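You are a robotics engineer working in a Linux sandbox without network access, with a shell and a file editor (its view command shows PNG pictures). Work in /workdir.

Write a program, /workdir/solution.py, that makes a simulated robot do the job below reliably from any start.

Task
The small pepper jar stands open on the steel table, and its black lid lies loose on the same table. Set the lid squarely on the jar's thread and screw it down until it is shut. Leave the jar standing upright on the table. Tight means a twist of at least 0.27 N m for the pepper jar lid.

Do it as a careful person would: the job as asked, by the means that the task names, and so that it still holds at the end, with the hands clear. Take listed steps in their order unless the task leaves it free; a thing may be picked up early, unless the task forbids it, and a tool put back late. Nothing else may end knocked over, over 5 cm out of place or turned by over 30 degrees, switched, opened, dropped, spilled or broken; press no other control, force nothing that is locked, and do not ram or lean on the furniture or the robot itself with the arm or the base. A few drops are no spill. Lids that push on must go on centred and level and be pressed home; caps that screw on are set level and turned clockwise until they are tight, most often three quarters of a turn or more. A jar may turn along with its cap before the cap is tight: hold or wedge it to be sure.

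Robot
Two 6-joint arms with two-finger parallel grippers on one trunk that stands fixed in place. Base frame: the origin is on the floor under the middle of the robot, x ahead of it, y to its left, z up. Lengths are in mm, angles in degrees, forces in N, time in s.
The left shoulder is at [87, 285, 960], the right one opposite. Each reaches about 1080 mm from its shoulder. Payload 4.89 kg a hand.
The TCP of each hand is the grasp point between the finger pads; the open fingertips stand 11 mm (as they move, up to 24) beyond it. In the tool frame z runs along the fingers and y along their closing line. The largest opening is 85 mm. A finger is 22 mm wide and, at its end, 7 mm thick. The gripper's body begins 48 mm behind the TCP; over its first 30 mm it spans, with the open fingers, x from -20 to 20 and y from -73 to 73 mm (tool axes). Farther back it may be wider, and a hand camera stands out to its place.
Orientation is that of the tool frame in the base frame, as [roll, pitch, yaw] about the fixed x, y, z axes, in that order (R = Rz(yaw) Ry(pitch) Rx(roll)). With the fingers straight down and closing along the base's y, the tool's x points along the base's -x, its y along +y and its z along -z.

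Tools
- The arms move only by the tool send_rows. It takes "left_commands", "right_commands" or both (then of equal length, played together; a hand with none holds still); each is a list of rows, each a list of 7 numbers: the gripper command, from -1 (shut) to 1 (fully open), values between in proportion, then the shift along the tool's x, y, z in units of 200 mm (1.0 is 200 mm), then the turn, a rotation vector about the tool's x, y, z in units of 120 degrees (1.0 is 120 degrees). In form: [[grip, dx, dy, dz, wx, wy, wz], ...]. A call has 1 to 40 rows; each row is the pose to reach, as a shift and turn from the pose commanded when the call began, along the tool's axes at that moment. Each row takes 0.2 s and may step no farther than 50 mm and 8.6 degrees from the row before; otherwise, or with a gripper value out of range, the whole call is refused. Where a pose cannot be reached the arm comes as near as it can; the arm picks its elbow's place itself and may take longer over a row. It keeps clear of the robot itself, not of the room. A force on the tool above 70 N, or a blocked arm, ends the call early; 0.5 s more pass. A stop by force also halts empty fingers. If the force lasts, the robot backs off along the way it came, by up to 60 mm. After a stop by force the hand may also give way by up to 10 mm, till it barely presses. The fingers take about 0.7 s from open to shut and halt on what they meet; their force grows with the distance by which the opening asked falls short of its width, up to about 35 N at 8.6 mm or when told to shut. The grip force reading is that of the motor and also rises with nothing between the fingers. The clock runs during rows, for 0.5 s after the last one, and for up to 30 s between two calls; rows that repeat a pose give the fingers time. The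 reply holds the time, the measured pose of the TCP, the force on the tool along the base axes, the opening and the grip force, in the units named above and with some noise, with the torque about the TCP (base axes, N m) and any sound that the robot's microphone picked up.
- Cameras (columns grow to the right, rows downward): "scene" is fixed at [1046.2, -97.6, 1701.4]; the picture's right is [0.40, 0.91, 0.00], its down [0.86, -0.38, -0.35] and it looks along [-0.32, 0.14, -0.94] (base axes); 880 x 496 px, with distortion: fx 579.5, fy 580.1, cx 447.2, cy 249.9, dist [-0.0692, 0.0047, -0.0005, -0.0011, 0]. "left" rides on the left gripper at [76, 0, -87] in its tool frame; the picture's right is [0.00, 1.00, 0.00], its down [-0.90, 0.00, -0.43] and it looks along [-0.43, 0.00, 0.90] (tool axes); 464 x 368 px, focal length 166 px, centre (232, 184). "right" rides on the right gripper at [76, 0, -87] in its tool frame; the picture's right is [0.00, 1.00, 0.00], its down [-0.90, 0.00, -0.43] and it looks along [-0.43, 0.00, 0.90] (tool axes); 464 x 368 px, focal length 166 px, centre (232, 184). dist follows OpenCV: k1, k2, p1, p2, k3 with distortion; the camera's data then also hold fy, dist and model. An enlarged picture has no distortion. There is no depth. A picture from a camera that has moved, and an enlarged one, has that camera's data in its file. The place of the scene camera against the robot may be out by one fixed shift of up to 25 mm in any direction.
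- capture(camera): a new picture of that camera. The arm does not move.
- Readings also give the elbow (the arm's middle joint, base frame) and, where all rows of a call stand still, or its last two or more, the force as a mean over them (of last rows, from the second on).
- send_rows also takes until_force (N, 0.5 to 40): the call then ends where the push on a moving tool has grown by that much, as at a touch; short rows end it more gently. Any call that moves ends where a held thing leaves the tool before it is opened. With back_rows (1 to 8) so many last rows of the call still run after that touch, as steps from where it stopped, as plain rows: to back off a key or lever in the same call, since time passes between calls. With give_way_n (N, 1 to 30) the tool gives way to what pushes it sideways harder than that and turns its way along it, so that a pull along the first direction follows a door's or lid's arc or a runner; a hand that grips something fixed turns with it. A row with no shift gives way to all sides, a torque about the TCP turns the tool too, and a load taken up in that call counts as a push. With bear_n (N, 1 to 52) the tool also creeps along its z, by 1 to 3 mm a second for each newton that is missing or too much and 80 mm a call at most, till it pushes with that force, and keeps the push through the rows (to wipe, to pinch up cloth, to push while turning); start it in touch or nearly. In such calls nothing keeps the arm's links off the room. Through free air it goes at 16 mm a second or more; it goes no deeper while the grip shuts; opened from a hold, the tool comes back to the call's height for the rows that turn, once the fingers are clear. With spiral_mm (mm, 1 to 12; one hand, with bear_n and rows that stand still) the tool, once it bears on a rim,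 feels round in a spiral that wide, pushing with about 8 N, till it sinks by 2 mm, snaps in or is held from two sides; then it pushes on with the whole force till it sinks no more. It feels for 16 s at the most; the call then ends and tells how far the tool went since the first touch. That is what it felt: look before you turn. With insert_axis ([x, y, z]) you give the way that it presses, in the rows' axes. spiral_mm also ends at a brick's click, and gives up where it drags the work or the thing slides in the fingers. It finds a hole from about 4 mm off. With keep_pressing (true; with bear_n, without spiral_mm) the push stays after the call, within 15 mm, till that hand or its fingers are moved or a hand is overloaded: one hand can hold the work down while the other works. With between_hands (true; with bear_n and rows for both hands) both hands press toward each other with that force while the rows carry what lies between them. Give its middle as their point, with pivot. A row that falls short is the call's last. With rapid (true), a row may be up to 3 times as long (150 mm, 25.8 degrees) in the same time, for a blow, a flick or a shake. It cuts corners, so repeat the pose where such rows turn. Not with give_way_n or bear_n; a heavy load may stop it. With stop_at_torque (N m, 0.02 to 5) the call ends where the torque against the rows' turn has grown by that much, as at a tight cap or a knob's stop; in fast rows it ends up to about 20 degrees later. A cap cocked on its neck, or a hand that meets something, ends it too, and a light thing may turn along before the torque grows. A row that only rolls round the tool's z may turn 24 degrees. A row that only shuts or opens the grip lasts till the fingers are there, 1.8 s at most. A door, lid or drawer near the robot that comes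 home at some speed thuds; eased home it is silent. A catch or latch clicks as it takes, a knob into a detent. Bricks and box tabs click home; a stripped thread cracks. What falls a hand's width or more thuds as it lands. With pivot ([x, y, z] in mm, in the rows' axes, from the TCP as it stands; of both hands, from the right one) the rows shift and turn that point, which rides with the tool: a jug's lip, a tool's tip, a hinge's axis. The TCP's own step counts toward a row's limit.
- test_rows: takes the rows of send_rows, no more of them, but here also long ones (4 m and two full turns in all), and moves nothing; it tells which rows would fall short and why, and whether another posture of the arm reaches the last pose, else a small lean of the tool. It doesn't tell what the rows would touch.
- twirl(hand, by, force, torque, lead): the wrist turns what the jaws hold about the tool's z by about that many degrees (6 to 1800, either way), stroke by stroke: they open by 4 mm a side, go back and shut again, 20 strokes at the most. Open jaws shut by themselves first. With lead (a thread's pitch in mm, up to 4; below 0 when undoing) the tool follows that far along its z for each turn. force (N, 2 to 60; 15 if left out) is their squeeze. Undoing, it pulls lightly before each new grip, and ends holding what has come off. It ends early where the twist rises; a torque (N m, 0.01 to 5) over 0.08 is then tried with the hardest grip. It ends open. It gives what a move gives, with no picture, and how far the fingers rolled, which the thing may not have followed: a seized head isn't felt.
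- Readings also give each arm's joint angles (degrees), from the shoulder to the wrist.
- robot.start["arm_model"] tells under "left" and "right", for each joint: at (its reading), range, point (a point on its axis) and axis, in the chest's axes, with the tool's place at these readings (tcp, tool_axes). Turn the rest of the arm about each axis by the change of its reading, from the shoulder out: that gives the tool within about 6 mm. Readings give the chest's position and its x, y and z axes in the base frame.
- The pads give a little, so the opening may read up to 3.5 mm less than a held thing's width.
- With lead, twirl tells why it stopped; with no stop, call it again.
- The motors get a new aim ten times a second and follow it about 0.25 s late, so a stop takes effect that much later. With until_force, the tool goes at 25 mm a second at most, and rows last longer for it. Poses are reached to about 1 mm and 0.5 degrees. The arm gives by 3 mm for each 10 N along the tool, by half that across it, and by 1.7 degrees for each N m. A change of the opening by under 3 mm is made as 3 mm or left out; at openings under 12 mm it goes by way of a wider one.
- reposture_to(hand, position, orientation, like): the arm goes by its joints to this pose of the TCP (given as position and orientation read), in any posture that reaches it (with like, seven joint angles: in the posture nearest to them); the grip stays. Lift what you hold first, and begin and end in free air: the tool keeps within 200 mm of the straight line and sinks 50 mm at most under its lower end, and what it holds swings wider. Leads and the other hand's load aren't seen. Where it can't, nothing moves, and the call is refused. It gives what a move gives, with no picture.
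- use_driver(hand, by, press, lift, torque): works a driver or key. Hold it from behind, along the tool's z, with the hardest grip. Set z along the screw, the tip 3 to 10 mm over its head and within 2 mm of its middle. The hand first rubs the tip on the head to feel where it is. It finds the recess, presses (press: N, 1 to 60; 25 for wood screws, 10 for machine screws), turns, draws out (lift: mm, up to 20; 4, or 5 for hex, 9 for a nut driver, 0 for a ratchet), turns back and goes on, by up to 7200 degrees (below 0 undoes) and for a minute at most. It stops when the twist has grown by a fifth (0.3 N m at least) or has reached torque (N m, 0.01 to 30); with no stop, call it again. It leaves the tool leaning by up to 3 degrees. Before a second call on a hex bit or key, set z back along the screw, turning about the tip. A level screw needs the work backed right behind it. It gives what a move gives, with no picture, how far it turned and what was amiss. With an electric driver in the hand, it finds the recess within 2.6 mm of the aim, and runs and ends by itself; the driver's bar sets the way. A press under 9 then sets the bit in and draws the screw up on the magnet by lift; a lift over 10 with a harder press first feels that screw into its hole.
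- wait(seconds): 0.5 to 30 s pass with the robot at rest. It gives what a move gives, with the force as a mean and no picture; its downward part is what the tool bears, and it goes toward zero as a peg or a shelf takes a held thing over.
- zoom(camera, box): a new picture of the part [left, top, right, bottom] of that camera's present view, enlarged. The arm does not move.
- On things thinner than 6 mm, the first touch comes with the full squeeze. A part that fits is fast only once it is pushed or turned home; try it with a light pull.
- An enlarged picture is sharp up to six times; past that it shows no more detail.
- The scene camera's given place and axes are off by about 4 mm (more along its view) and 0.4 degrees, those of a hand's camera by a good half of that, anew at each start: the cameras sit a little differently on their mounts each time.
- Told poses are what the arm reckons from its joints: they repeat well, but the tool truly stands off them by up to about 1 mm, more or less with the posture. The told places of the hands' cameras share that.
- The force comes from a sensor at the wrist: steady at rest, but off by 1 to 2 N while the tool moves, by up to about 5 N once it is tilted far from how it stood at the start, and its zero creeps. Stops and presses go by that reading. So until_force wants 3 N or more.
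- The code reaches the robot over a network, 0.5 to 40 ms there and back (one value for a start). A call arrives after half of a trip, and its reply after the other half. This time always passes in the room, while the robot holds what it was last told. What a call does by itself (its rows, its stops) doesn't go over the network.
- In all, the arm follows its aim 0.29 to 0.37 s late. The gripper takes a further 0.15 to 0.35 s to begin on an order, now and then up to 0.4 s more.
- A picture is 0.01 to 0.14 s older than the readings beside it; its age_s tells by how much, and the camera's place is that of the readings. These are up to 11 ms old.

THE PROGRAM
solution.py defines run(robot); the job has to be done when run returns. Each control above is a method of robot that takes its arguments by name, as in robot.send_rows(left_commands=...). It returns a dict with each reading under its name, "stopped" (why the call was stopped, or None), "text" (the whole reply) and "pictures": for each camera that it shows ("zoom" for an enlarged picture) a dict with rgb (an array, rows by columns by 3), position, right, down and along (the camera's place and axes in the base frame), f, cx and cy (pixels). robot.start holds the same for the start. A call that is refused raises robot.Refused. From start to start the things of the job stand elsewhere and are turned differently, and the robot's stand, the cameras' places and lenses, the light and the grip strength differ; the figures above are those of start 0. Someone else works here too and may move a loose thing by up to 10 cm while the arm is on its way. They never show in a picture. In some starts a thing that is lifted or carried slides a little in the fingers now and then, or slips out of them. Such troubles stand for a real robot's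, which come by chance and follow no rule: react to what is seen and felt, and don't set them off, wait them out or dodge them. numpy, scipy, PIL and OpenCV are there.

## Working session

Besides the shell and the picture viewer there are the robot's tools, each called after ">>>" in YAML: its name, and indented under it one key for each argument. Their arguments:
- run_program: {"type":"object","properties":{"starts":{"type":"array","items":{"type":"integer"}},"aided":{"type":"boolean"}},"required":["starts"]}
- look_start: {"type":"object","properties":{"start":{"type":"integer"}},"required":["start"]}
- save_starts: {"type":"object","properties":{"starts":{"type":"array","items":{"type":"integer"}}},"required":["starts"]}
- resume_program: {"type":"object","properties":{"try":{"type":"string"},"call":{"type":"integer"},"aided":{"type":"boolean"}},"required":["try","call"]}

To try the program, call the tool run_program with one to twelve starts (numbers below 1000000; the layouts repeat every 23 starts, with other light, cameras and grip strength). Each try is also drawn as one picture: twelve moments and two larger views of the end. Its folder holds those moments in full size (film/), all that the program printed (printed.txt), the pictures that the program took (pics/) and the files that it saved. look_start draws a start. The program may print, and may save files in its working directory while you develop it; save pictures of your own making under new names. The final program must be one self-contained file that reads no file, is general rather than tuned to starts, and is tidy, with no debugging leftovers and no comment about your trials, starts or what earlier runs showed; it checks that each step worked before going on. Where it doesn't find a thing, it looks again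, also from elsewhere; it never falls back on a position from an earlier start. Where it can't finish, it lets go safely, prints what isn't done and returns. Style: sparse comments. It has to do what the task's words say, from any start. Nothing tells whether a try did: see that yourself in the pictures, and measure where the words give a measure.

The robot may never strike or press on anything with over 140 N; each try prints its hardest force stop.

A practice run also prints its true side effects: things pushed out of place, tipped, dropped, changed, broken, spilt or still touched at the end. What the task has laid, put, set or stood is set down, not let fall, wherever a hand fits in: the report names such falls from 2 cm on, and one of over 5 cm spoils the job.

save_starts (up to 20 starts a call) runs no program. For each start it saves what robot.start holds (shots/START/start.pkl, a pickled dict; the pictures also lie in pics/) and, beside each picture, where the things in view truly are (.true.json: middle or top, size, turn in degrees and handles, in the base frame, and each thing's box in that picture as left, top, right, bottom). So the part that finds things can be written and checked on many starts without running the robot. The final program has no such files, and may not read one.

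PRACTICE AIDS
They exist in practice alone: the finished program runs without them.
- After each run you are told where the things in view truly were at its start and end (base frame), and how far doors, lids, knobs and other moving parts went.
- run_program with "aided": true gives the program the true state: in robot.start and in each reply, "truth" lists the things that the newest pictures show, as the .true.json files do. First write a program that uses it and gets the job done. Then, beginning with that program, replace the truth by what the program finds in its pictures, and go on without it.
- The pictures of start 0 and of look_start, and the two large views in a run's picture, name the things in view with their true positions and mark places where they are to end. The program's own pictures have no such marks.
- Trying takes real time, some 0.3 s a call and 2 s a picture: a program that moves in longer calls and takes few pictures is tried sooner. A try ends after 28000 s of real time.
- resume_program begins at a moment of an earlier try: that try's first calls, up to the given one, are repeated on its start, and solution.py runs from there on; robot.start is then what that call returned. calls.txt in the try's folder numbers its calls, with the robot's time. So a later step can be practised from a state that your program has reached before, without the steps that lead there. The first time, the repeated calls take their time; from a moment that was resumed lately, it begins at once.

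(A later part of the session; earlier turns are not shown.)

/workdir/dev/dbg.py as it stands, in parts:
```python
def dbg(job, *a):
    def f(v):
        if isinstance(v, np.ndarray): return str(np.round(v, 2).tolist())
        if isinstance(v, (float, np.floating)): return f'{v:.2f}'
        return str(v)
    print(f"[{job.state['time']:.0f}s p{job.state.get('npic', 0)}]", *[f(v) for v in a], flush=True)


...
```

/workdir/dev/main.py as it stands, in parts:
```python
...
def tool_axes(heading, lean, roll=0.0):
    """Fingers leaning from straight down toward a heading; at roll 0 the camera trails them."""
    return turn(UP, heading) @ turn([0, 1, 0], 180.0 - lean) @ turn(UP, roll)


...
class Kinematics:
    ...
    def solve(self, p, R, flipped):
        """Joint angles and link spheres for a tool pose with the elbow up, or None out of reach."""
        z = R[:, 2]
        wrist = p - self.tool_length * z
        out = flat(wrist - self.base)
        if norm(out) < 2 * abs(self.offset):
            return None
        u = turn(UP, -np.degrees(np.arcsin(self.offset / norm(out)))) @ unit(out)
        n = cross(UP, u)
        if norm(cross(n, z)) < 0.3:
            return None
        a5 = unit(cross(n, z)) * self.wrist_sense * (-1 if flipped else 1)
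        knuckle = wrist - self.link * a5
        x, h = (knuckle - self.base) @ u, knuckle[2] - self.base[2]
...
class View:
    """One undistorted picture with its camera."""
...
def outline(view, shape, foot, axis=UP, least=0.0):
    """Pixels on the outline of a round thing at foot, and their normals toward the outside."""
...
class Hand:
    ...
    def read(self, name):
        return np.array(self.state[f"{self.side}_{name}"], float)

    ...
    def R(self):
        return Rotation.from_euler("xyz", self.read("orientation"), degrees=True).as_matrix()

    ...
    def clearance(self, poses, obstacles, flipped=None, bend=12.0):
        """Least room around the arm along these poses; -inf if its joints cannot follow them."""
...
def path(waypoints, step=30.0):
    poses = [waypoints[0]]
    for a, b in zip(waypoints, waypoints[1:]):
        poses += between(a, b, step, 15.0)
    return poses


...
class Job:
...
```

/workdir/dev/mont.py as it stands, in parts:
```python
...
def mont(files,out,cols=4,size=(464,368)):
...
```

```bash
cd /workdir && sed -n 420,1000p dev/main.py
```

```text
    def rest(self, rows=3, **options):
        return self.send([(np.zeros(3), np.zeros(3))] * rows, **options)

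    def jaws(self, opening):
        self.opening = opening
        self.rest()

    def zoom(self, box):
        picture = dict(self.call("zoom", camera=self.side, box=[int(v) for v in box])["pictures"]["zoom"])
        self.state['npic'] = self.state.get('npic', 0) + 1  #DBG
        picture["position"] = self.p + self.R @ (self.mount + self.bias)
        return picture

    def look(self, point, span):
        """An enlarged view of about span mm around a point."""
        f, centre, size = self.lens
        local = self.gaze @ (self.R.T @ (point - self.p) - self.mount)
        depth = max(local[2], 30.0)
        half = size / 2 * np.clip(span * f / depth / size[1], 1 / 6, 1)
        middle = np.clip(local[:2] / depth * f + centre, half, size - half)
        return View(self.zoom(np.round([*(middle - half), *(middle + half)])))

    def panorama(self):
        """The part of the picture that lies beyond the fingers, at twice the size."""
        width, height = self.lens[2]
        top = height // 15
        return View(stitch(*[self.zoom([x, top, x + width // 2, top + height // 2]) for x in (0, width // 2)]))

    def gripper(self, p, R):
        gap = max(self.opening, self.read("finger_gap")) / 2
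        parts = [np.array([[82, 0, -100, 30]]), beads(np.array([0, -gap - 6, -62]), np.array([0, gap + 6, -62]), 26)]
        for side in (1, -1):
            parts.append(beads(np.array([0, side * (gap + 14), -36]), np.array([0, side * (gap + 4), 6]), 14))
        local = np.vstack(parts)
        return np.column_stack([p + local[:, :3] @ R.T, local[:, 3]])

    def spheres(self):
        solved = self.kin.solve(self.p, self.R, self.flipped)
        return np.vstack([self.gripper(self.p, self.R)] + ([solved[1]] if solved else []))

    def clearance(self, poses, obstacles, flipped=None, bend=12.0):
        """Least room around the arm along these poses; -inf if its joints cannot follow them."""
        room, last = np.inf, None
        for p, R in poses:
            solved = self.kin.solve(p, R, self.flipped if flipped is None else flipped)
            if solved is None:
                return -np.inf
            q, links = solved
            inside = (q > self.kin.limits[:, 0] + 2).all() and (q < self.kin.limits[:, 1] - 2).all()
            if not inside or q[2] < bend or (last is not None and np.abs(q - last).max() > 90):
                return -np.inf
            if (links[:, 2] - links[:, 3]).min() < TABLE_Z + 10 or (p - self.kin.tool_length * R[:, 2])[0] < 230:
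                return -np.inf
            room, last = min(room, separation(np.vstack([links, self.gripper(p, R)]), obstacles)), q
        return room


def path(waypoints, step=30.0):
    poses = [waypoints[0]]
    for a, b in zip(waypoints, waypoints[1:]):
        poses += between(a, b, step, 15.0)
    return poses


def hold_pose(foot, heading, back=0.0, up=0.0):
    R = tool_axes(heading, HOLD_LEAN, 180)
    return foot + (HOLD_HEIGHT + up) * UP - (back + 5) * unit(flat(R[:, 2])), R


def pinch_pose(foot, heading, lean, up=0.0):
    R, slant = tool_axes(heading, lean), np.sin(np.radians(lean))
    tip = foot + turn(UP, heading) @ [8 * slant, 0, PINCH - FINGERTIP + 11 * slant + up]
    return tip - FINGERTIP * R[:, 2], R


# ---------------------------------------------------------------- the job

class Job:
    # Places to survey the table from, for the hand on the left; the other hand's are mirrored.
    LOOKOUTS = [((520, 190, 1170), -5), ((450, 330, 1140), -20), ((540, 60, 1110), 0), ((600, 260, 1230), -15)]

    def __init__(self, robot):
        self.state = dict(robot.start)
        self.holder, self.capper = Hand(robot, self.state, "left"), Hand(robot, self.state, "right")
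        self.jar = self.lid = None
        self.bottles, self.edges = [], []
        self.jar_held = self.lid_held = self.tight = False

    def other(self, hand):
        return self.capper if hand is self.holder else self.holder

    def obstacles(self, hand=None, jar=True, lid=True):
        parts = [np.zeros((0, 4))] + [bottle_spheres(b) for b in self.bottles]
        if hand is not None:
            parts.append(self.other(hand).spheres())
        if jar and self.jar is not None:
            parts.append(jar_spheres(self.jar))
        if lid and self.lid is not None and not self.lid_held:
            parts.append(lid_spheres(self.lid))
        return np.vstack(parts)

    def margin(self, points):
        return np.min([offset - points @ normal for normal, offset in self.edges], axis=0)

    def travel(self, hand, p, R):
        """Go to a pose through free air by the first route with room to spare."""
        here, goal = (hand.p, hand.R), (p, R)
        obstacles = self.obstacles(hand)
        wanted = min(25.0, *(hand.clearance([pose], obstacles, bend=0) - 2 for pose in (here, goal)))
        top = max(here[0][2], p[2])
        routes = [[goal]]
        for z in (top, top + 70, top + 160):
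            routes.append([(flat(here[0]) + z * UP, here[1]), (flat(p) + z * UP, R), goal])
        for z in (top + 70, max(top, 1120.0)):
            home = np.array([520.0, 190.0 * hand.sign, z])
            routes += [[(home, R), goal], [(here[0] - 70 * here[1][:, 2], here[1]), (home, R), goal]]
        best, best_room = None, 0.0
        for route in routes:
            room = hand.clearance(path([here] + route)[1:], obstacles, bend=6)
            if room > best_room:
                best, best_room = route, room
            if best_room >= max(wanted, 1.0):
                break
        if best is None:
            raise Trouble(f"the {hand.side} hand has no clear way")
        if best is not routes[0] or best_room < 20: dbg(self, 'route', hand.side, [r is best for r in routes].index(True), best_room, p)  #DBG
        for pose in best:
            if norm(pose[0] - hand.p) > 1 or pose is goal:
                hand.move(*pose)
            if norm(hand.p - pose[0]) > 12:
                raise Trouble(f"the {hand.side} hand was stopped on its way")

    def reposture(self, hand, flipped):
        """High up and near the body, turn the wrist over: flipped for level holds with the camera on top."""
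        if hand.flipped == flipped:
            return
        p = np.array([520.0, 190.0 * hand.sign, 1170.0])
        axes = {True: tool_axes(0, HOLD_LEAN, 180), False: tool_axes(0, 35)}
        self.travel(hand, p, axes[not flipped])
        like = np.insert(hand.kin.solve(p, axes[flipped], flipped)[0], 2, 0.0)
        angles = Rotation.from_matrix(axes[flipped]).as_euler("xyz", degrees=True)
        hand.call("reposture_to", hand=hand.side, position=p.tolist(), orientation=angles.tolist(), like=like.tolist())
        if hand.flipped != flipped:
            raise Trouble(f"the {hand.side} wrist did not turn over")

    # -------- finding things

    def lookout(self, hand, index):
        (x, y, z), heading = self.LOOKOUTS[index]
        if abs(hand.roll) > 100:
            hand.spin_to(0)
        self.travel(hand, np.array([x, y * hand.sign, z], float), tool_axes(heading * hand.sign, 35))

    def survey(self):
        """Find whatever is not in a hand, from more and more places if need be."""
        hands = [h for h in (self.holder, self.capper) if not h.flipped]
        views = []
        for left, right in ((0, 0), (1, 2), (2, 1), (3, 3)):
            order = hands if left < 2 else hands[::-1]
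            for hand in order:
                self.lookout(hand, left if hand.sign > 0 else right)
            views += [hand.panorama() for hand in hands]
            for k, v in enumerate(views[-len(hands):]): keep(self, 'survey', v)  #DBG
            if left > 0 and self.find_things(views):
                return
        raise Trouble("the lid was not found" if self.jar is not None else "the jar was not found")

    def find_things(self, views):
        feet = grid((500, -500), (1350, 850), 5.0)
        if self.edges:
            feet = feet[self.margin(feet) > 0]
        hidden = np.vstack([np.zeros((0, 4))] + [h.spheres() for h in (self.holder, self.capper) if h.flipped])
        if not self.jar_held:
            scores = match(views, JAR, feet, 1.3, hidden)
            dbg(self, 'survey jar', feet[scores.argmax()], scores.max(), truth(self, 'pepper jar'))  #DBG
            self.jar = feet[scores.argmax()] if scores.max() > 0.38 else None
            if self.jar is None:
                return False
        pepper = beads(self.jar + 5 * UP, self.jar + 58 * UP, 27)
        scores = match(views, LID, feet, 1.3, np.vstack([hidden, pepper]))
        scores[np.linalg.norm(feet - self.jar, axis=1) < 40] = 0
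        dbg(self, 'survey lid', feet[scores.argmax()], scores.max(), 'next', scores[np.linalg.norm(feet - feet[scores.argmax()], axis=1) > 40].max(), truth(self, 'pepper jar lid'))  #DBG
        self.lid = feet[scores.argmax()] if scores.max() > 0.5 else None
        if self.lid is None:
            return False
        if not self.edges:
            edges = [table_edge(views, [self.jar, self.lid], outward) for outward in (180, 90 * self.capper.sign)]
            dbg(self, 'edges', [(round(e[1]), round(e[2], 2)) for e in edges])  #DBG
            if edges[0][2] < 0.5 or edges[1][2] < 0.3:
                return False
            self.edges = [edge[:2] for edge in edges]
            self.find_bottles(views, feet[self.margin(feet) > 30])
        return True

    def find_bottles(self, views, feet):
        scores = match(views, BOTTLE, feet, 1.5)
        for thing in (self.jar, self.lid):
            scores[np.linalg.norm(feet - thing, axis=1) < 75] = 0
        while scores.max() > 0.25:
            self.bottles.append(feet[scores.argmax()])
            dbg(self, 'bottle', self.bottles[-1], scores.max())  #DBG
            scores[np.linalg.norm(feet - self.bottles[-1], axis=1) < 110] = 0
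        dbg(self, 'no bottle', feet[scores.argmax()], scores.max())  #DBG

    def search_near(self, hand, shape, guess, least):
        """One wide picture from where the hand is, for a thing that has left its place."""
        view = hand.look(guess, 1e4)
        keep(self, 'wide', view, guess=guess)  #DBG
        feet = grid(guess - 150, guess + 150, 2.5)
        hidden = [hand.gripper(hand.p, hand.R), self.other(hand).spheres()]
        if shape is LID:
            hidden.append(jar_spheres(self.jar))
        scores = match([view], shape, feet, 1.5, np.vstack(hidden)) * (self.margin(feet) > 5)
        dbg(self, 'search near', feet[scores.argmax()], scores.max())  #DBG
        return feet[scores.argmax()] if scores.max() > least else None

    def see_jar(self, hand):
        view = hand.look(self.jar + 62 * UP, 150)
        foot, score = locate(view, JAR, self.jar, 16)
        fine, _, share = fit(view, np.vstack([JAR[:22], RING[::3]]), foot, np.eye(3)[:2])
        keep(self, 'jar', view, guess=self.jar, found=fine)  #DBG
        dbg(self, 'see jar', fine, score, share, truth(self, 'pepper jar'))  #DBG
        return fine if score > 0.4 and share > 0.4 else None

    def see_lid(self, hand):
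        view = hand.look(self.lid + 8 * UP, 85)
        foot, score = locate(view, LID_CLOSE[::2], self.lid, 16)
        fine, _, share = fit(view, LID_CLOSE, foot, np.eye(3))
        keep(self, 'lid', view, guess=self.lid, found=fine)  #DBG
        dbg(self, 'see lid', fine, score, share, truth(self, 'pepper jar lid'))  #DBG
        return on_table(fine) if score > 0.3 and share > 0.4 and abs(fine[2] - TABLE_Z) < 7 else None

    # -------- the jar

    def spots(self, near, jar):
        """Places well inside the table where the capping hand can work upright, the nearest first."""
        spots = grid((550, -300), (1000, 300), 20.0)
        spots = np.vstack([near, spots[np.argsort(np.linalg.norm(spots - near, axis=1))]])
        spots = spots[self.margin(spots) > (60 if jar else 45)]
        for spot in spots:
            pose = spot + (JAR_HEIGHT + 45 if jar else 80) * UP, tool_axes(bearing(spot - self.capper.kin.base), 0)
            crowded = any(norm(spot - bottle) < 220 for bottle in self.bottles)
            if not crowded and self.capper.clearance([pose], [], False, bend=28) > 0:
                yield spot

    def plan_hold(self, hand):
        """A heading to take the jar with, and the way to carry it to where both hands can work on it."""
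        loose = self.obstacles(jar=False)
        tall = self.obstacles(jar=False, lid=False)
        radial = bearing(self.jar - hand.kin.base)
        options = []
        for heading in radial + hand.sign * np.arange(-25, 66, 5):
            approach = path([hold_pose(self.jar, heading, *step) for step in ((170, 70), (105, 0), (0, 0))], 40)
            room = hand.clearance(approach, tall, True, bend=9)
            if room > 4 and hand.clearance(approach, loose, True, bend=9) > 0:
                stretched = hand.clearance(approach[-1:], [], True, bend=20) < 0
                options.append((min(room, 60) - 15 * stretched - 0.2 * abs(heading - radial), heading))
        for _, heading in sorted(options, reverse=True)[:6]:
            for spot in self.spots(self.jar, True):
                if spot[1] * self.holder.sign < -20 or norm(spot - self.lid) < 170:
                    continue
                last = bearing(spot - hand.kin.base) + 20 * hand.sign
                side = cross(UP, unit(spot - self.jar + [1e-6, 0, 0]))
                for detour in (0, 70, -70):
                    legs = [(self.jar, heading), ((self.jar + spot) / 2 + detour * side, (heading + last) / 2),
                            (spot, last)]
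                    track = np.vstack([beads(a[0], b[0], 27) for a, b in zip(legs, legs[1:])])
                    if self.margin(legs[1][0]) < min(40, self.margin(self.jar)):
                        continue
                    if separation(track, loose) < min(15, separation(track[:1], loose) - 1):
                        continue
                    poses = path([hold_pose(*leg) for leg in legs], 40)
                    if hand.clearance(poses, tall, True, bend=9) > min(30, hand.clearance(poses[:1], tall, True, 9) - 3):
                        return legs
        return None

    def take_jar(self, hand, heading):
        """Close in on the jar, looking at each step; False if it is not where it was."""
        for back, up in ((170, 70), (105, 0), (55, 0), (0, 0)):
            if up:
                self.travel(hand, *hold_pose(self.jar, heading, back, up))
            else:
                hand.move(*hold_pose(self.jar, heading, back, up), step=18)
            seen = self.see_jar(hand)
            if seen is None or norm(seen - self.jar) > (14 if up else 7):
                hand.move(*hold_pose(self.jar, heading, 170, 70 * (back > 100)), step=18)
                self.jar = seen if seen is not None else self.search_near(hand, JAR, self.jar, 0.45)
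                return False
            self.jar = seen
        return self.grip_jar(hand, heading)

    def grip_jar(self, hand, heading):
        hand.settle(*hold_pose(self.jar, heading))
        hand.jaws(0)
        self.jar_held = hand.holds(JAR_WIDTH)
        dbg(self, 'grip jar', hand.read('finger_gap'), hand.read('grasp_force'), hand.read('ft_force'), truth(self, 'pepper jar'))  #DBG
        if not self.jar_held:
            self.leave_jar(hand)
        return self.jar_held

    def leave_jar(self, hand):
        hand.jaws(85)
        self.jar_held = False
        hand.move(hand.p - 110 * unit(flat(hand.R[:, 2])), step=15)

    def carry_jar(self, hand, legs):
        """Carry the jar just above the table, set it down, and let it stand before gripping it anew."""
        hand.move(*hold_pose(self.jar, legs[0][1], up=6), step=3)
        for foot, heading in legs[1:]:
            if hand.move(*hold_pose(foot, heading, up=6), step=12) or not hand.holds(JAR_WIDTH):
                break
        heading = bearing(hand.R[:, 2])
        self.jar = on_table(hand.p + 5 * unit(flat(hand.R[:, 2])))
        dbg(self, 'carried', hand.p, hand.read('finger_gap'), truth(self, 'pepper jar'))  #DBG
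        if hand.holds(JAR_WIDTH):
            hand.move(*hold_pose(self.jar, heading, up=-4), step=1.5, until_force=3.5)
        dbg(self, 'down', hand.p, truth(self, 'pepper jar'))  #DBG
        hand.jaws(72)
        self.jar_held = False
        seen = self.see_jar(hand)
        if seen is None or norm(seen - legs[-1][0]) > 10 or hand is not self.holder:
            self.leave_jar(hand)
            self.jar = self.jar if seen is None else seen
            return False
        self.jar = seen
        return self.grip_jar(hand, heading)

    def secure_jar(self):
        for _ in range(8):
            if self.jar is None:
                self.reposture(self.holder, False)
                self.reposture(self.capper, False)
                self.survey()
            for hand in (self.holder, self.capper):
                legs = self.plan_hold(hand)
                if legs:
                    break
            else:
                raise Trouble("the jar cannot be reached safely")
            dbg(self, 'plan', hand.side, [(l[0][:2].round().tolist(), round(l[1])) for l in legs])  #DBG
            self.reposture(self.other(hand), False)
            self.lookout(self.other(hand), 0)
            self.reposture(hand, True)
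            if self.take_jar(hand, legs[0][1]) and self.carry_jar(hand, legs):
                return
        raise Trouble("the jar could not be held")

    def find_neck(self):
        """Look down on the neck ring at two rolls, which tells the jar's axis and the camera's own offset."""
        hand = self.capper
        hand.jaws(62)
        if abs(hand.roll) > 100:
            hand.spin_to(0)
        R = tool_axes(bearing(self.jar - hand.kin.base), 0)
        self.travel(hand, self.jar + (JAR_HEIGHT + 90) * UP, R)
        hand.move(self.jar + (JAR_HEIGHT + 40) * UP, R, 12)
        sights = []
        for roll in (-80, 90):
            hand.spin_to(roll)
            view = hand.look(self.jar + RING_HEIGHT * UP, 70)
            foot, score = locate(view, RING[::2], self.jar, 9)
            foot, _, share = fit(view, RING, foot, np.eye(3), reach=1.2)
            keep(self, 'neck', view, guess=self.jar, found=foot)  #DBG
            dbg(self, 'neck', foot, score, share, truth(self, 'pepper jar'))  #DBG
            if score < 0.25 or share < 0.3:
                return
            sights.append((foot, hand.R))
        A = np.vstack([np.hstack([np.eye(2), -R[:2, :2]]) for _, R in sights])
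        x = np.linalg.solve(A, np.concatenate([foot[:2] for foot, _ in sights]))
        sunk = np.mean([foot[2] for foot, _ in sights]) - TABLE_Z
        if norm(x[2:]) < 7 and abs(sunk) < 7:
            self.jar = on_table(x)
            hand.bias = hand.bias + [*x[2:], sunk]
        dbg(self, 'axis', self.jar, 'bias', hand.bias)  #DBG

    # -------- the lid

    def plan_pinch(self):
        """The most upright way to take the lid where it lies: (heading, lean)."""
        hand = self.capper
        obstacles = self.obstacles(hand, lid=False)
        radial = bearing(self.lid - hand.kin.base)
        for wanted, bend in ((25, 22), (15, 12), (4, 8)):
            for lean in (0, 10, 17, 24, 31, 37):
                for change in sorted(range(-90, 91, 15), key=abs):
                    poses = [pinch_pose(self.lid, radial + change, lean, up) for up in (0, 50, 130)]
                    if hand.clearance(poses, obstacles, bend=bend) > wanted:
                        return radial + change, lean
        raise Trouble("the lid cannot be reached safely")

    def pinch_lid(self, heading, lean):
        """Come down on the lid, looking at each step; False if it is not where it was."""
        hand = self.capper
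        for up in (130, 45):
            if up > 100:
                self.travel(hand, *pinch_pose(self.lid, heading, lean, up))
            else:
                hand.move(*pinch_pose(self.lid, heading, lean, up), step=20)
            seen = self.see_lid(hand)
            if seen is None or norm(seen - self.lid) > 14:
                hand.move(*pinch_pose(self.lid, heading, lean, 130))
                self.lid = seen if seen is not None else self.search_near(hand, LID, self.lid, 0.55)
                return False
            self.lid = seen
        hand.move(*pinch_pose(self.lid, heading, lean, 22), step=12)
        hand.move(*pinch_pose(self.lid, heading, lean), step=4, until_force=5)
        if hand.p[2] < pinch_pose(self.lid, heading, lean, 4)[0][2]:
            hand.jaws(0)
            self.lid_held = hand.holds(LID_WIDTH)
        dbg(self, 'pinch', heading, lean, hand.p, hand.read('finger_gap'), hand.read('grasp_force'), truth(self, 'pepper jar lid'))  #DBG
        if not self.lid_held:
            self.leave_lid()
        return self.lid_held

    def leave_lid(self):
        self.capper.jaws(66)
        self.lid_held = False
        self.capper.move(self.capper.p + 60 * UP, step=15)

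    def put_lid(self, spot, heading, lean):
        hand = self.capper
        hand.move(*pinch_pose(spot, heading, lean, 8), step=15)
        self.lid = spot + flat(hand.p - pinch_pose(spot, heading, lean)[0])
        if hand.holds(LID_WIDTH):
            hand.move(*pinch_pose(self.lid, heading, lean, -4), step=1.5, until_force=4)
        dbg(self, 'put lid', hand.p, hand.read('finger_gap'), truth(self, 'pepper jar lid'))  #DBG
        self.leave_lid()

    def bring_lid_nearer(self, heading, lean):
        hand = self.capper
        obstacles = self.obstacles(hand, lid=False)
        for spot in self.spots(self.lid, False):
            radial = bearing(spot - hand.kin.base)
            if hand.clearance([pinch_pose(spot, radial, 0, up) for up in (0, 50, 130)], obstacles, bend=26) < 35:
                continue
            poses = path([pinch_pose(foot, heading, lean, 8) for foot in (self.lid, spot)])
            if hand.clearance(poses, obstacles, bend=6) > min(20, hand.clearance(poses[:1], obstacles, bend=6) - 2):
                hand.move(*poses[0], step=4)
                return self.put_lid(spot, heading, lean)
        raise Trouble("there is no free place to take the lid from above")

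    def fetch_lid(self):
        hand = self.capper
        for _ in range(8):
            if self.lid is None:
                self.survey()
            hand.jaws(66)
            heading, lean = self.plan_pinch()
            if self.pinch_lid(heading, lean):
                if lean == 0:
                    return
                self.bring_lid_nearer(heading, lean)
        raise Trouble("the lid could not be picked up")

    def lid_in_hand(self):
        """Foot and axis of the held lid along the tool's axes, or None if it is not there."""
        hand = self.capper
        if not hand.holds(LID_WIDTH):
            return None
        p, R = hand.p, hand.R
        view = hand.look(p + 15 * R[:, 2], 70)
        steps = np.arange(-8, 8.1, 1.0)
        feet = np.array([p + R @ [x, 0, PINCH + 2 + z] for x in steps for z in steps])
        scores = match([view], LID_CLOSE, feet, 3.5, axis=-R[:, 2])
        foot, axis, share = fit(view, LID_CLOSE, feet[scores.argmax()], R.T, [R[:, 0]], -R[:, 2])
        keep(self, 'inhand', view, found=foot, axis=axis)  #DBG
        dbg(self, 'in hand', R.T @ (foot - p), R.T @ axis, scores.max(), share, 'world', foot, truth(self, 'pepper jar lid'))  #DBG
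        return (R.T @ (foot - p), R.T @ axis) if share > 0.3 else None

    def seat_lid(self):
        hand = self.capper
        self.lid_in_hand()  #DBG
        R = hand.R
        R = tool_axes(bearing(-R[:, 0]), 0)
        hover = JAR_HEIGHT + PINCH + 14
        hand.move(flat(hand.p) + (TABLE_Z + hover) * UP, R, 20)
        self.lid_in_hand()  #DBG
        hand.move(self.jar + hover * UP, R, 20)
        held = self.lid_in_hand()
        if held is None:
            raise Trouble("lost")
        keep(self, 'hover', self.holder.look(self.jar + 112 * UP, 75))  #DBG
        above = self.jar - R @ held[0]
        hand.settle(above + (JAR_HEIGHT + 5) * UP, R)
        dbg(self, 'above', hand.p - above, truth(self, 'pepper jar lid'))  #DBG
        hand.move(hand.p - (JAR_HEIGHT + 5 - SEATED + 4) * UP, step=1.5, until_force=4)
        dbg(self, 'touch', hand.p - above, truth(self, 'pepper jar lid'))  #DBG
        if (hand.p - above)[2] > SEATED + 3.5:
            stopped = hand.rest(4, bear_n=7, spiral_mm=4)
            dbg(self, 'SPIRAL', hand.p - above, stopped, truth(self, 'pepper jar lid'))  #DBG
        hand.jaws(58)
        self.lid_held = False
        return True

    def screw(self):
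        hand = self.capper
        R = tool_axes(bearing(-hand.R[:, 0]), 0)
        hand.settle(self.jar + (SEATED + PINCH) * UP, R)
        for roll in (-80, -165):  #DBG
            hand.spin_to(roll)  #DBG
            keep(self, 'seated', self.holder.look(self.jar + 105 * UP, 60))  #DBG
        hand.spin_to(-165)
        hand.settle(self.jar + (SEATED + PINCH) * UP, tool_axes(bearing(-hand.R[:, 0]), 0))
        zero = hand.read("torque")[2]
        hand.jaws(0)
        start = hand.roll
        twist = 0
        while twist < TWIST_AIM and hand.roll < 165:
            done = hand.roll - start
            angle = 70 if done < 150 else 20 if twist < 0.1 else 4
            stopped = hand.spin(angle, 9 if done < 150 else 3, angle / 90, stop_at_torque=0.25)
            twist = hand.read("torque")[2] - zero
            dbg(self, 'screw', hand.roll - start, twist, hand.read('ft_force'), hand.p[2], self.holder.read('torque')[2], self.holder.read('finger_gap'), str(stopped)[:30], truth(self, 'pepper jar lid'), truth(self, 'pepper jar'))  #DBG
        hand.jaws(62)
        keep(self, 'shut', self.holder.look(self.jar + 105 * UP, 60))  #DBG
        hand.move(hand.p + 70 * UP, step=15)
        keep(self, 'shut', self.holder.look(self.jar + 105 * UP, 60))  #DBG
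        self.tight = twist >= TWIST_AIM

    def work(self):
        self.survey()
        self.secure_jar()
        self.find_neck()
        self.fetch_lid()
        self.seat_lid()
        self.screw()
        self.leave_jar(self.holder)


def run(robot):
    job = Job(robot)
    try:
        job.work()
    except (Trouble, robot.Refused) as trouble:
        print(f"Not done: {trouble}.")
```

```bash
cd /workdir && cat dev/dbg.py dev/build.py dev/mont.py; ls runs | tail -20; ls dev
```

```text
def dbg(job, *a):
    def f(v):
        if isinstance(v, np.ndarray): return str(np.round(v, 2).tolist())
        if isinstance(v, (float, np.floating)): return f'{v:.2f}'
        return str(v)
    print(f"[{job.state['time']:.0f}s p{job.state.get('npic', 0)}]", *[f(v) for v in a], flush=True)


def truth(job, name):
    for t in job.state.get('truth', []):
        if t['name'] == name:
            return f"TRUE {t['centre']} tilt {t['tilt']} yaw {t['yaw']}"
    return ''


def keep(job, tag, view, **more):
    import pickle
    n = job.state['nkeep'] = job.state.get('nkeep', 0) + 1
    pickle.dump(dict(tag=tag, rgb=view.rgb, origin=view.origin, axes=view.axes, f=view.f, centre=view.centre,
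                     state={k: v for k, v in job.state.items() if k not in ('pictures', 'text', 'arm_model')}, **more), open(f'k{n:03d}_{tag}.pkl', 'wb'))
import sys,re
src=open('/workdir/dev/main.py').read()
if sys.argv[1]=='final':
    src=''.join(l for l in src.splitlines(True) if '#DBG' not in l)
else:
    src+=open('/workdir/dev/dbg.py').read()
    for extra in sys.argv[2:]: src+=open(extra).read()
open('/workdir/solution.py','w').write(src)
compile(src,'solution.py','exec')
import sys,cv2,numpy as np,os
def mont(files,out,cols=4,size=(464,368)):
    ims=[]
    for f in files:
        im=cv2.imread(f) if isinstance(f,str) else f
        s=min(size[0]/im.shape[1],size[1]/im.shape[0])
        im=cv2.resize(im,None,fx=s,fy=s,interpolation=cv2.INTER_AREA if s<1 else cv2.INTER_CUBIC)
        c=np.zeros((size[1],size[0],3),np.uint8); c[:im.shape[0],:im.shape[1]]=im[:size[1],:size[0]]
        if isinstance(f,str): cv2.putText(c,os.path.basename(f)[:-4],(4,16),0,0.5,(0,255,255),1)
        ims.append(c)
    while len(ims)%cols: ims.append(np.zeros_like(ims[0]))
    cv2.imwrite(out,np.vstack([np.hstack(ims[i:i+cols]) for i in range(0,len(ims),cols)]))
if __name__=='__main__':
    mont(sys.argv[3:],sys.argv[1],int(sys.argv[2]))
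007_start3
007_start4
007_start5
007_start6
007_start7
007_start8
007_start9
008_start12
008_start13
008_start14
008_start15
008_start16
008_start17
008_start18
008_start19
008_start20
008_start21
008_start22
009_start4
010_start4
a.png
build.py
dbg.py
e1.py
e2.py
e3.py
e4.py
e5.py
e6.py
kin.py
m0.png
m1.png
m2.png
m3.png
main.py
mont.py
mv.py
t1.py
t2.py
t3.py
util.py
vis.py
```

```bash
cd /workdir && cat runs/010_start4/printed.txt; cat runs/010_start4/calls.txt | cut -c1-200; python3 dev/build.py dbg; cat > dev/off.py <<'E'
import sys,pickle,numpy as np,importlib.util
sys.path.insert(0,'/workdir')
def load():
    src=open('/workdir/dev/main.py').read()+open('/workdir/dev/dbg.py').read()
    import types
    m=types.ModuleType('m'); exec(compile(src,'main','exec'),m.__dict__); return m
class Fake:
    class Refused(Exception): pass
    def __init__(s,i): s.start=pickle.load(open(f'/workdir/shots/{i}/start.pkl','rb'))
E
cat > /tmp/a.py <<'E'
import sys; sys.path.insert(0,'/workdir/dev')
from off import *
m=load(); j=m.Job(Fake(4))
for h in (j.holder,j.capper):
  for (x,y,z),hd in j.LOOKOUTS:
    p=np.array([x,y*h.sign,z],float);R=m.tool_axes(hd*h.sign,35)
    s=h.kin.solve(p,R,False)
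    print(h.side,p,None if s is None else s[0].round(), (p-242*R[:,2]).round(), h.clearance([(p,R)],[]))
print(j.holder.kin.limits)
E
python3 /tmp/a.py
```

```text
Not done: the left hand has no clear way.
1 2.3 s send_rows
2 4.9 s send_rows
3 4.9 s zoom
4 4.9 s zoom
5 5.0 s zoom
6 5.0 s zoom
left [ 520.  190. 1170.] [ 14. -14. 113. 134.  95.   7.] [ 382.  202. 1368.] inf
left [ 450.  330. 1140.] None [ 320.  377. 1338.] -inf
left [ 540.   60. 1110.] [ 31.   3. 106. 140. 107.  26.] [ 401.   60. 1308.] inf
left [ 600.  260. 1230.] [ -1. -10. 101. 125.  81. -14.] [ 466.  296. 1428.] inf
right [ 520. -190. 1170.] [ 14. -14. 113. 134.  95.   7.] [ 382. -202. 1368.] inf
right [ 450. -330. 1140.] None [ 320. -377. 1338.] -inf
right [ 540.  -60. 1110.] [ 31.   3. 106. 140. 107.  26.] [ 401.  -60. 1308.] inf
right [ 600. -260. 1230.] [ -1. -10. 101. 125.  81. -14.] [ 466. -296. 1428.] inf
[[-170.  170.]
 [ -95.  112.]
 [   2.  164.]
 [ -66.  273.]
 [-170.  170.]
 [-175.  175.]]
```

```bash
cd /workdir && sed -i 's/if norm(out) < 2 \* abs(self.offset):/if norm(out) < 1.6 * abs(self.offset):/' dev/main.py && python3 /tmp/a.py | head -4 && python3 dev/build.py dbg
```

```text
left [ 520.  190. 1170.] [ 14. -14. 113. 134.  95.   7.] [ 382.  202. 1368.] inf
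left [ 450.  330. 1140.] [-21. -37. 128. 119.  68. -36.] [ 320.  377. 1338.] inf
left [ 540.   60. 1110.] [ 31.   3. 106. 140. 107.  26.] [ 401.   60. 1308.] inf
left [ 600.  260. 1230.] [ -1. -10. 101. 125.  81. -14.] [ 466.  296. 1428.] inf
```

>>> run_program:
  starts: [4]
  aided: true

```text
start 4: the program ran to its end; ended at 154 s after 98 calls; force stops 0; side effects: none; picture: runs/011_start4/film.png
truly, at the start (base frame, mm): pepper jar middle [887.0, 137.0, 777.0], turned -126.0 degrees; rice wine bottle middle [832.0, 417.0, 870.0], turned 0.0 degrees; pepper jar lid middle [950.0, -120.0, 728.0], turned 0.0 degrees
truly, at the end (base frame, mm): pepper jar middle [786.0, 77.0, 777.0], turned -123.0 degrees; pepper jar lid middle [786.0, 77.0, 829.0], turned 95.0 degrees; rice wine bottle middle [832.0, 417.0, 870.0], turned 0.0 degrees
] see lid [909.77, -159.56, 721.2] 0.84 0.87 TRUE [913.0, -158.0, 728.0] tilt 0 yaw -1.0
[93s p19] see lid [909.53, -159.35, 722.01] 0.78 0.83 TRUE [913.0, -158.0, 728.0] tilt 0 yaw -1.0
[98s p19] pinch 17.05 0 [910.0, -158.7, 742.3] 43.5 38.4 TRUE [913.0, -158.0, 728.0] tilt 0 yaw -1.0
[98s p20] in hand [0.09, 0.16, 20.47] [0.01, 0.0, -1.0] 0.78 0.83 world [909.88, -158.72, 721.83] TRUE [913.0, -158.0, 728.0] tilt 0 yaw -1.0
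[101s p21] in hand [0.43, 0.09, 20.06] [-0.04, -0.0, -1.0] 0.76 0.88 world [909.77, -158.96, 850.65] TRUE [913.0, -158.0, 856.0] tilt 1 yaw -1.0
[104s p22] in hand [-0.29, 0.04, 20.93] [0.01, -0.0, -1.0] 0.71 0.88 world [785.84, 78.94, 848.97] TRUE [788.0, 80.0, 855.0] tilt 0 yaw 0.0
[106s p23] above [-0.13, -0.45, 117.77] TRUE [789.0, 80.0, 844.0] tilt 0 yaw -1.0
[108s p23] touch [-0.13, -0.35, 114.67] TRUE [789.0, 80.0, 841.0] tilt 0 yaw -1.0
[114s p23] SPIRAL [-3.33, -2.15, 106.17] stopped in row 4 (right hand): it sank and bears again, or is held from two sides; the commanded pose is now the measured one TRUE [786.0, 78.0, 832.0] tilt 0 yaw -1.0
[130s p25] screw 69.80 0.03 [-0.9, -5.6, 0.5] 847.60 -0.05 51.7 None TRUE [786.0, 79.0, 832.0] tilt 0 yaw -71.0 TRUE [787.0, 79.0, 777.0] tilt 0 yaw -123.0
[133s p25] screw 139.90 0.02 [-3.3, -4.1, 0.7] 846.80 -0.11 51.7 None TRUE [787.0, 79.0, 831.0] tilt 0 yaw -141.0 TRUE [787.0, 79.0, 777.0] tilt 0 yaw -123.0
[136s p25] screw 209.80 0.02 [-3.3, -2.3, 0.2] 845.70 -0.08 51.7 None TRUE [788.0, 78.0, 830.0] tilt 0 yaw 149.0 TRUE [787.0, 78.0, 777.0] tilt 0 yaw -123.0
[138s p25] screw 229.70 0.02 [-3.4, -3.0, 0.4] 845.50 -0.11 51.7 None TRUE [787.0, 78.0, 830.0] tilt 0 yaw 130.0 TRUE [787.0, 78.0, 777.0] tilt 0 yaw -123.0
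[140s p25] screw 249.70 0.18 [-2.7, -2.0, 0.4] 845.20 -0.26 51.7 None TRUE [787.0, 78.0, 830.0] tilt 0 yaw 109.0 TRUE [787.0, 78.0, 777.0] tilt 0 yaw -124.0
[142s p25] screw 253.50 0.25 [-2.6, -1.6, 0.5] 845.20 -0.32 51.7 None TRUE [787.0, 78.0, 830.0] tilt 0 yaw 106.0 TRUE [787.0, 78.0, 777.0] tilt 0 yaw -124.0
[143s p25] screw 257.60 0.33 [-2.8, -2.6, 1.1] 845.20 -0.40 51.7 None TRUE [787.0, 78.0, 830.0] tilt 0 yaw 102.0 TRUE [787.0, 78.0, 777.0] tilt 0 yaw -124.0
[145s p25] screw 261.20 0.41 [-1.3, -1.3, -0.1] 845.30 -0.49 51.7 None TRUE [787.0, 78.0, 829.0] tilt 0 yaw 98.0 TRUE [787.0, 78.0, 777.0] tilt 0 yaw -124.0
[146s p25] screw 265.30 0.47 [-2.6, -2.3, 0.2] 845.30 -0.59 51.7 None TRUE [787.0, 78.0, 829.0] tilt 0 yaw 94.0 TRUE [787.0, 78.0, 777.0] tilt 0 yaw -124.0
```

```bash
cd /workdir && head -40 runs/011_start4/printed.txt; ls runs/011_start4
```

```text
[9s p8] survey jar [890.0, 135.0, 720.0] 0.75 TRUE [887.0, 137.0, 777.0] tilt 0 yaw -126.0
[9s p8] survey lid [950.0, -120.0, 720.0] 0.81 next 0.53 
[9s p8] edges [(-676, 0.95), (391, 0.4)]
[9s p8] bottle [830.0, 415.0, 720.0] 0.55
[9s p8] bottle [840.0, 585.0, 720.0] 0.52
[9s p8] bottle [890.0, 750.0, 720.0] 0.31
[9s p8] bottle [810.0, 835.0, 720.0] 0.31
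[9s p8] bottle [1230.0, -285.0, 720.0] 0.26
[9s p8] bottle [745.0, 650.0, 720.0] 0.26
[9s p8] no bottle [1245.0, 250.0, 720.0] 0.24
[9s p8] plan left [([890.0, 135.0], -9), ([840.0, 108.0], -7), ([790.0, 80.0], -5)]
[28s p9] see jar [889.36, 134.24, 720.0] 0.92 0.90 TRUE [887.0, 137.0, 777.0] tilt 0 yaw -126.0
[30s p10] see jar [889.29, 134.62, 720.0] 0.89 0.84 TRUE [887.0, 137.0, 777.0] tilt 0 yaw -126.0
[32s p11] see jar [889.65, 134.81, 720.0] 0.93 0.90 TRUE [887.0, 137.0, 777.0] tilt 0 yaw -126.0
[34s p12] see jar [890.88, 134.42, 720.0] 0.90 0.89 TRUE [887.0, 137.0, 777.0] tilt 0 yaw -126.0
[40s p12] grip jar 51.7 38.5 [-0.5, 0.7, 0.7] TRUE [887.0, 135.0, 777.0] tilt 0 yaw -127.0
[45s p12] carried [785.2, 80.0, 782.1] 51.7 TRUE [786.0, 79.0, 783.0] tilt 0 yaw -122.0
[47s p12] down [785.5, 79.9, 776.1] TRUE [787.0, 79.0, 777.0] tilt 0 yaw -122.0
[49s p13] see jar [790.9, 77.72, 720.0] 0.90 0.87 TRUE [786.0, 79.0, 777.0] tilt 0 yaw -122.0
[52s p13] grip jar 51.7 38.1 [-0.8, 1.5, 1.1] TRUE [787.0, 77.0, 777.0] tilt 0 yaw -123.0
[62s p14] neck [787.44, 82.2, 717.18] 0.52 0.41 TRUE [787.0, 77.0, 777.0] tilt 0 yaw -123.0
[65s p15] neck [786.5, 76.05, 721.54] 0.62 0.42 TRUE [787.0, 77.0, 777.0] tilt 0 yaw -123.0
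[65s p15] axis [786.7, 79.17, 720.0] bias [2.73, 1.53, -0.64]
[70s p16] see lid [945.18, -122.03, 723.46] 0.88 0.86 TRUE [950.0, -120.0, 728.0] tilt 0 yaw 0.0
[72s p17] see lid [946.67, -121.15, 721.21] 0.87 0.93 TRUE [950.0, -120.0, 728.0] tilt 0 yaw 0.0
[78s p17] pinch 18.63 10 [944.7, -122.1, 745.2] 43.5 38.7 TRUE [950.0, -120.0, 728.0] tilt 0 yaw 0.0
[84s p17] put lid [907.5, -160.3, 745.3] 43.5 TRUE [913.0, -158.0, 728.0] tilt 1 yaw -1.0
[90s p18] see lid [909.77, -159.56, 721.2] 0.84 0.87 TRUE [913.0, -158.0, 728.0] tilt 0 yaw -1.0
[93s p19] see lid [909.53, -159.35, 722.01] 0.78 0.83 TRUE [913.0, -158.0, 728.0] tilt 0 yaw -1.0
[98s p19] pinch 17.05 0 [910.0, -158.7, 742.3] 43.5 38.4 TRUE [913.0, -158.0, 728.0] tilt 0 yaw -1.0
[98s p20] in hand [0.09, 0.16, 20.47] [0.01, 0.0, -1.0] 0.78 0.83 world [909.88, -158.72, 721.83] TRUE [913.0, -158.0, 728.0] tilt 0 yaw -1.0
[101s p21] in hand [0.43, 0.09, 20.06] [-0.04, -0.0, -1.0] 0.76 0.88 world [909.77, -158.96, 850.65] TRUE [913.0, -158.0, 856.0] tilt 1 yaw -1.0
[104s p22] in hand [-0.29, 0.04, 20.93] [0.01, -0.0, -1.0] 0.71 0.88 world [785.84, 78.94, 848.97] TRUE [788.0, 80.0, 855.0] tilt 0 yaw 0.0
[106s p23] above [-0.13, -0.45, 117.77] TRUE [789.0, 80.0, 844.0] tilt 0 yaw -1.0
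[108s p23] touch [-0.13, -0.35, 114.67] TRUE [789.0, 80.0, 841.0] tilt 0 yaw -1.0
[114s p23] SPIRAL [-3.33, -2.15, 106.17] stopped in row 4 (right hand): it sank and bears again, or is held from two sides; the commanded pose is now the measured one TRUE [786.0, 78.0, 832.0] tilt 0 yaw -1.0
[130s p25] screw 69.80 0.03 [-0.9, -5.6, 0.5] 847.60 -0.05 51.7 None TRUE [786.0, 79.0, 832.0] tilt 0 yaw -71.0 TRUE [787.0, 79.0, 777.0] tilt 0 yaw -123.0
[133s p25] screw 139.90 0.02 [-3.3, -4.1, 0.7] 846.80 -0.11 51.7 None TRUE [787.0, 79.0, 831.0] tilt 0 yaw -141.0 TRUE [787.0, 79.0, 777.0] tilt 0 yaw -123.0
[136s p25] screw 209.80 0.02 [-3.3, -2.3, 0.2] 845.70 -0.08 51.7 None TRUE [788.0, 78.0, 830.0] tilt 0 yaw 149.0 TRUE [787.0, 78.0, 777.0] tilt 0 yaw -123.0
[138s p25] screw 229.70 0.02 [-3.4, -3.0, 0.4] 845.50 -0.11 51.7 None TRUE [787.0, 78.0, 830.0] tilt 0 yaw 130.0 TRUE [787.0, 78.0, 777.0] tilt 0 yaw -123.0
calls.txt
film
film.png
k001_survey.pkl
k002_survey.pkl
k003_survey.pkl
k004_survey.pkl
k005_jar.pkl
k006_jar.pkl
k007_jar.pkl
k008_jar.pkl
k009_jar.pkl
k010_neck.pkl
k011_neck.pkl
k012_lid.pkl
k013_lid.pkl
k014_lid.pkl
k015_lid.pkl
k016_inhand.pkl
k017_inhand.pkl
k018_inhand.pkl
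k019_hover.pkl
k020_seated.pkl
k021_seated.pkl
k022_shut.pkl
k023_shut.pkl
pics
printed.txt
solution.py
```

View /workdir/runs/011_start4/film.png

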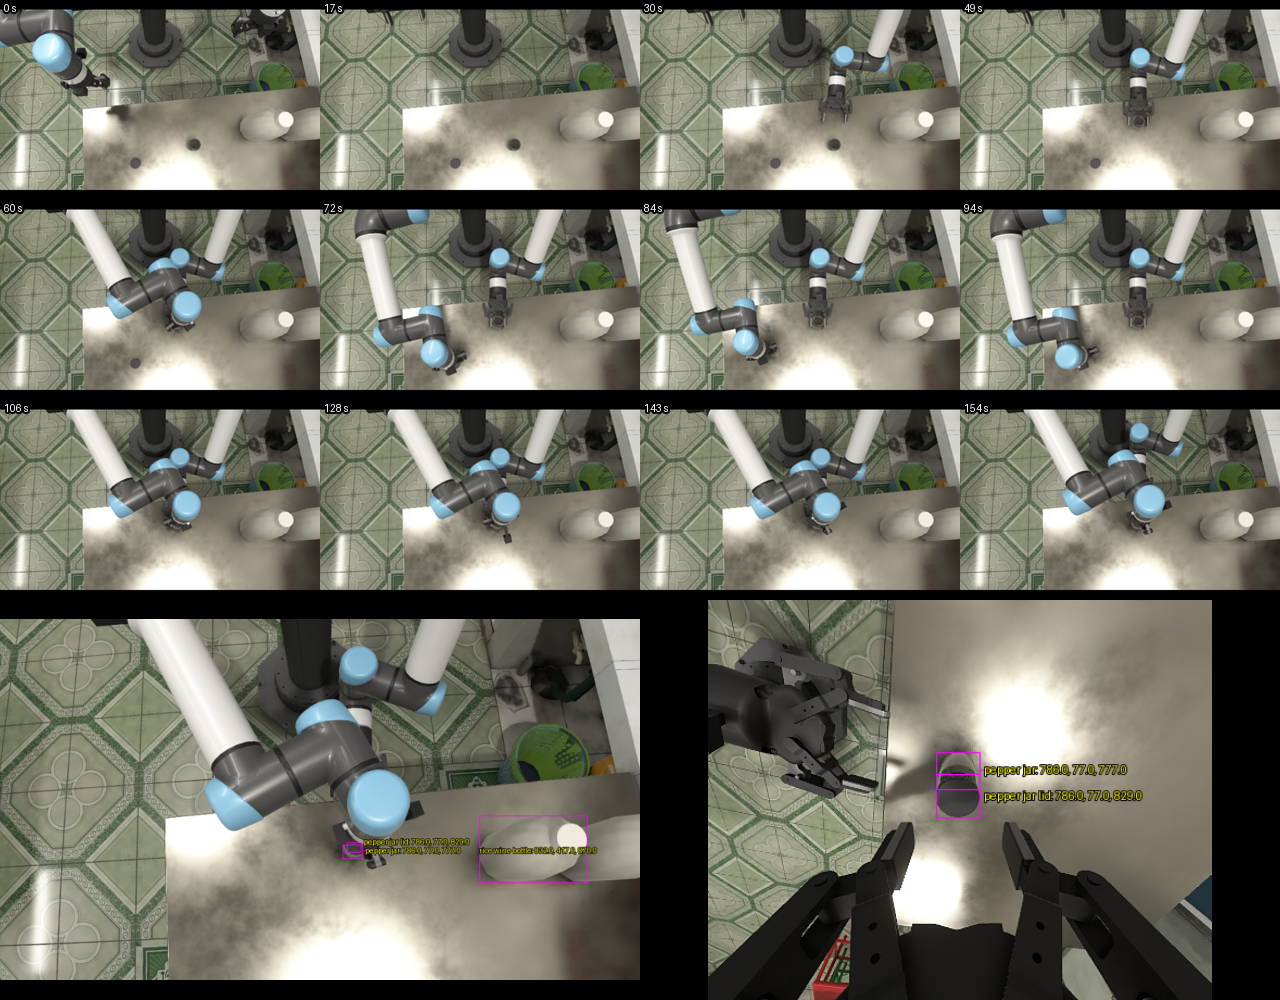

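```bash
cd /workdir
cat >> dev/off.py <<'E'
import cv2,glob
from mont import mont
def kview(m,f):
    k=pickle.load(open(f,'rb'))
    v=m.View(dict(position=k['origin'],right=k['axes'][0],down=k['axes'][1],along=k['axes'][2],f=k['f'],cx=k['centre'][0]+.5,cy=k['centre'][1]+.5,rgb=k['rgb']))
    return v,k
def img(v,gamma=0.6):
    a=np.clip(np.asarray(v.rgb,np.float32),0,255)/255
    return np.ascontiguousarray((a**gamma*255).astype(np.uint8)[...,::-1])
def draw(m,im,v,shape,foot,axis=None,col=(0,0,255)):
    uv,n=m.outline(v,shape,np.asarray(foot,float),m.UP if axis is None else axis)
    for p in uv: cv2.circle(im,(int(p[0]*16),int(p[1]*16)),14,col,-1,cv2.LINE_AA,4)
    return im
def label(im,t,y=16):
    cv2.putText(im,t,(4,y),0,0.5,(0,255,255),1); return im
def tr(k,name):
    for t in k['state'].get('truth',[]):
        if t['name']==name: return t
E
cat > dev/show.py <<'E'
import sys; sys.path.insert(0,'/workdir/dev')
from off import *
m=load(); ims=[]
for f in sys.argv[3:]:
    v,k=kview(m,f); im=img(v)
    sh={'jar':m.JAR,'neck':m.RING,'lid':m.LID_CLOSE,'inhand':m.LID_CLOSE}.get(k['tag'])
    if sh is not None and k.get('found') is not None: draw(m,im,v,sh,k['found'],k.get('axis'))
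    ims.append(label(im,'/'.join(f.split('/')[-2:])[:-4]))
mont(ims,sys.argv[1],int(sys.argv[2]))
E
python3 dev/show.py dev/a.png 4 runs/011_start4/k00[89]* runs/011_start4/k01[0-3]* runs/011_start4/k01[6-9]* runs/011_start4/k02[02]*
```

```text
(no output)
```

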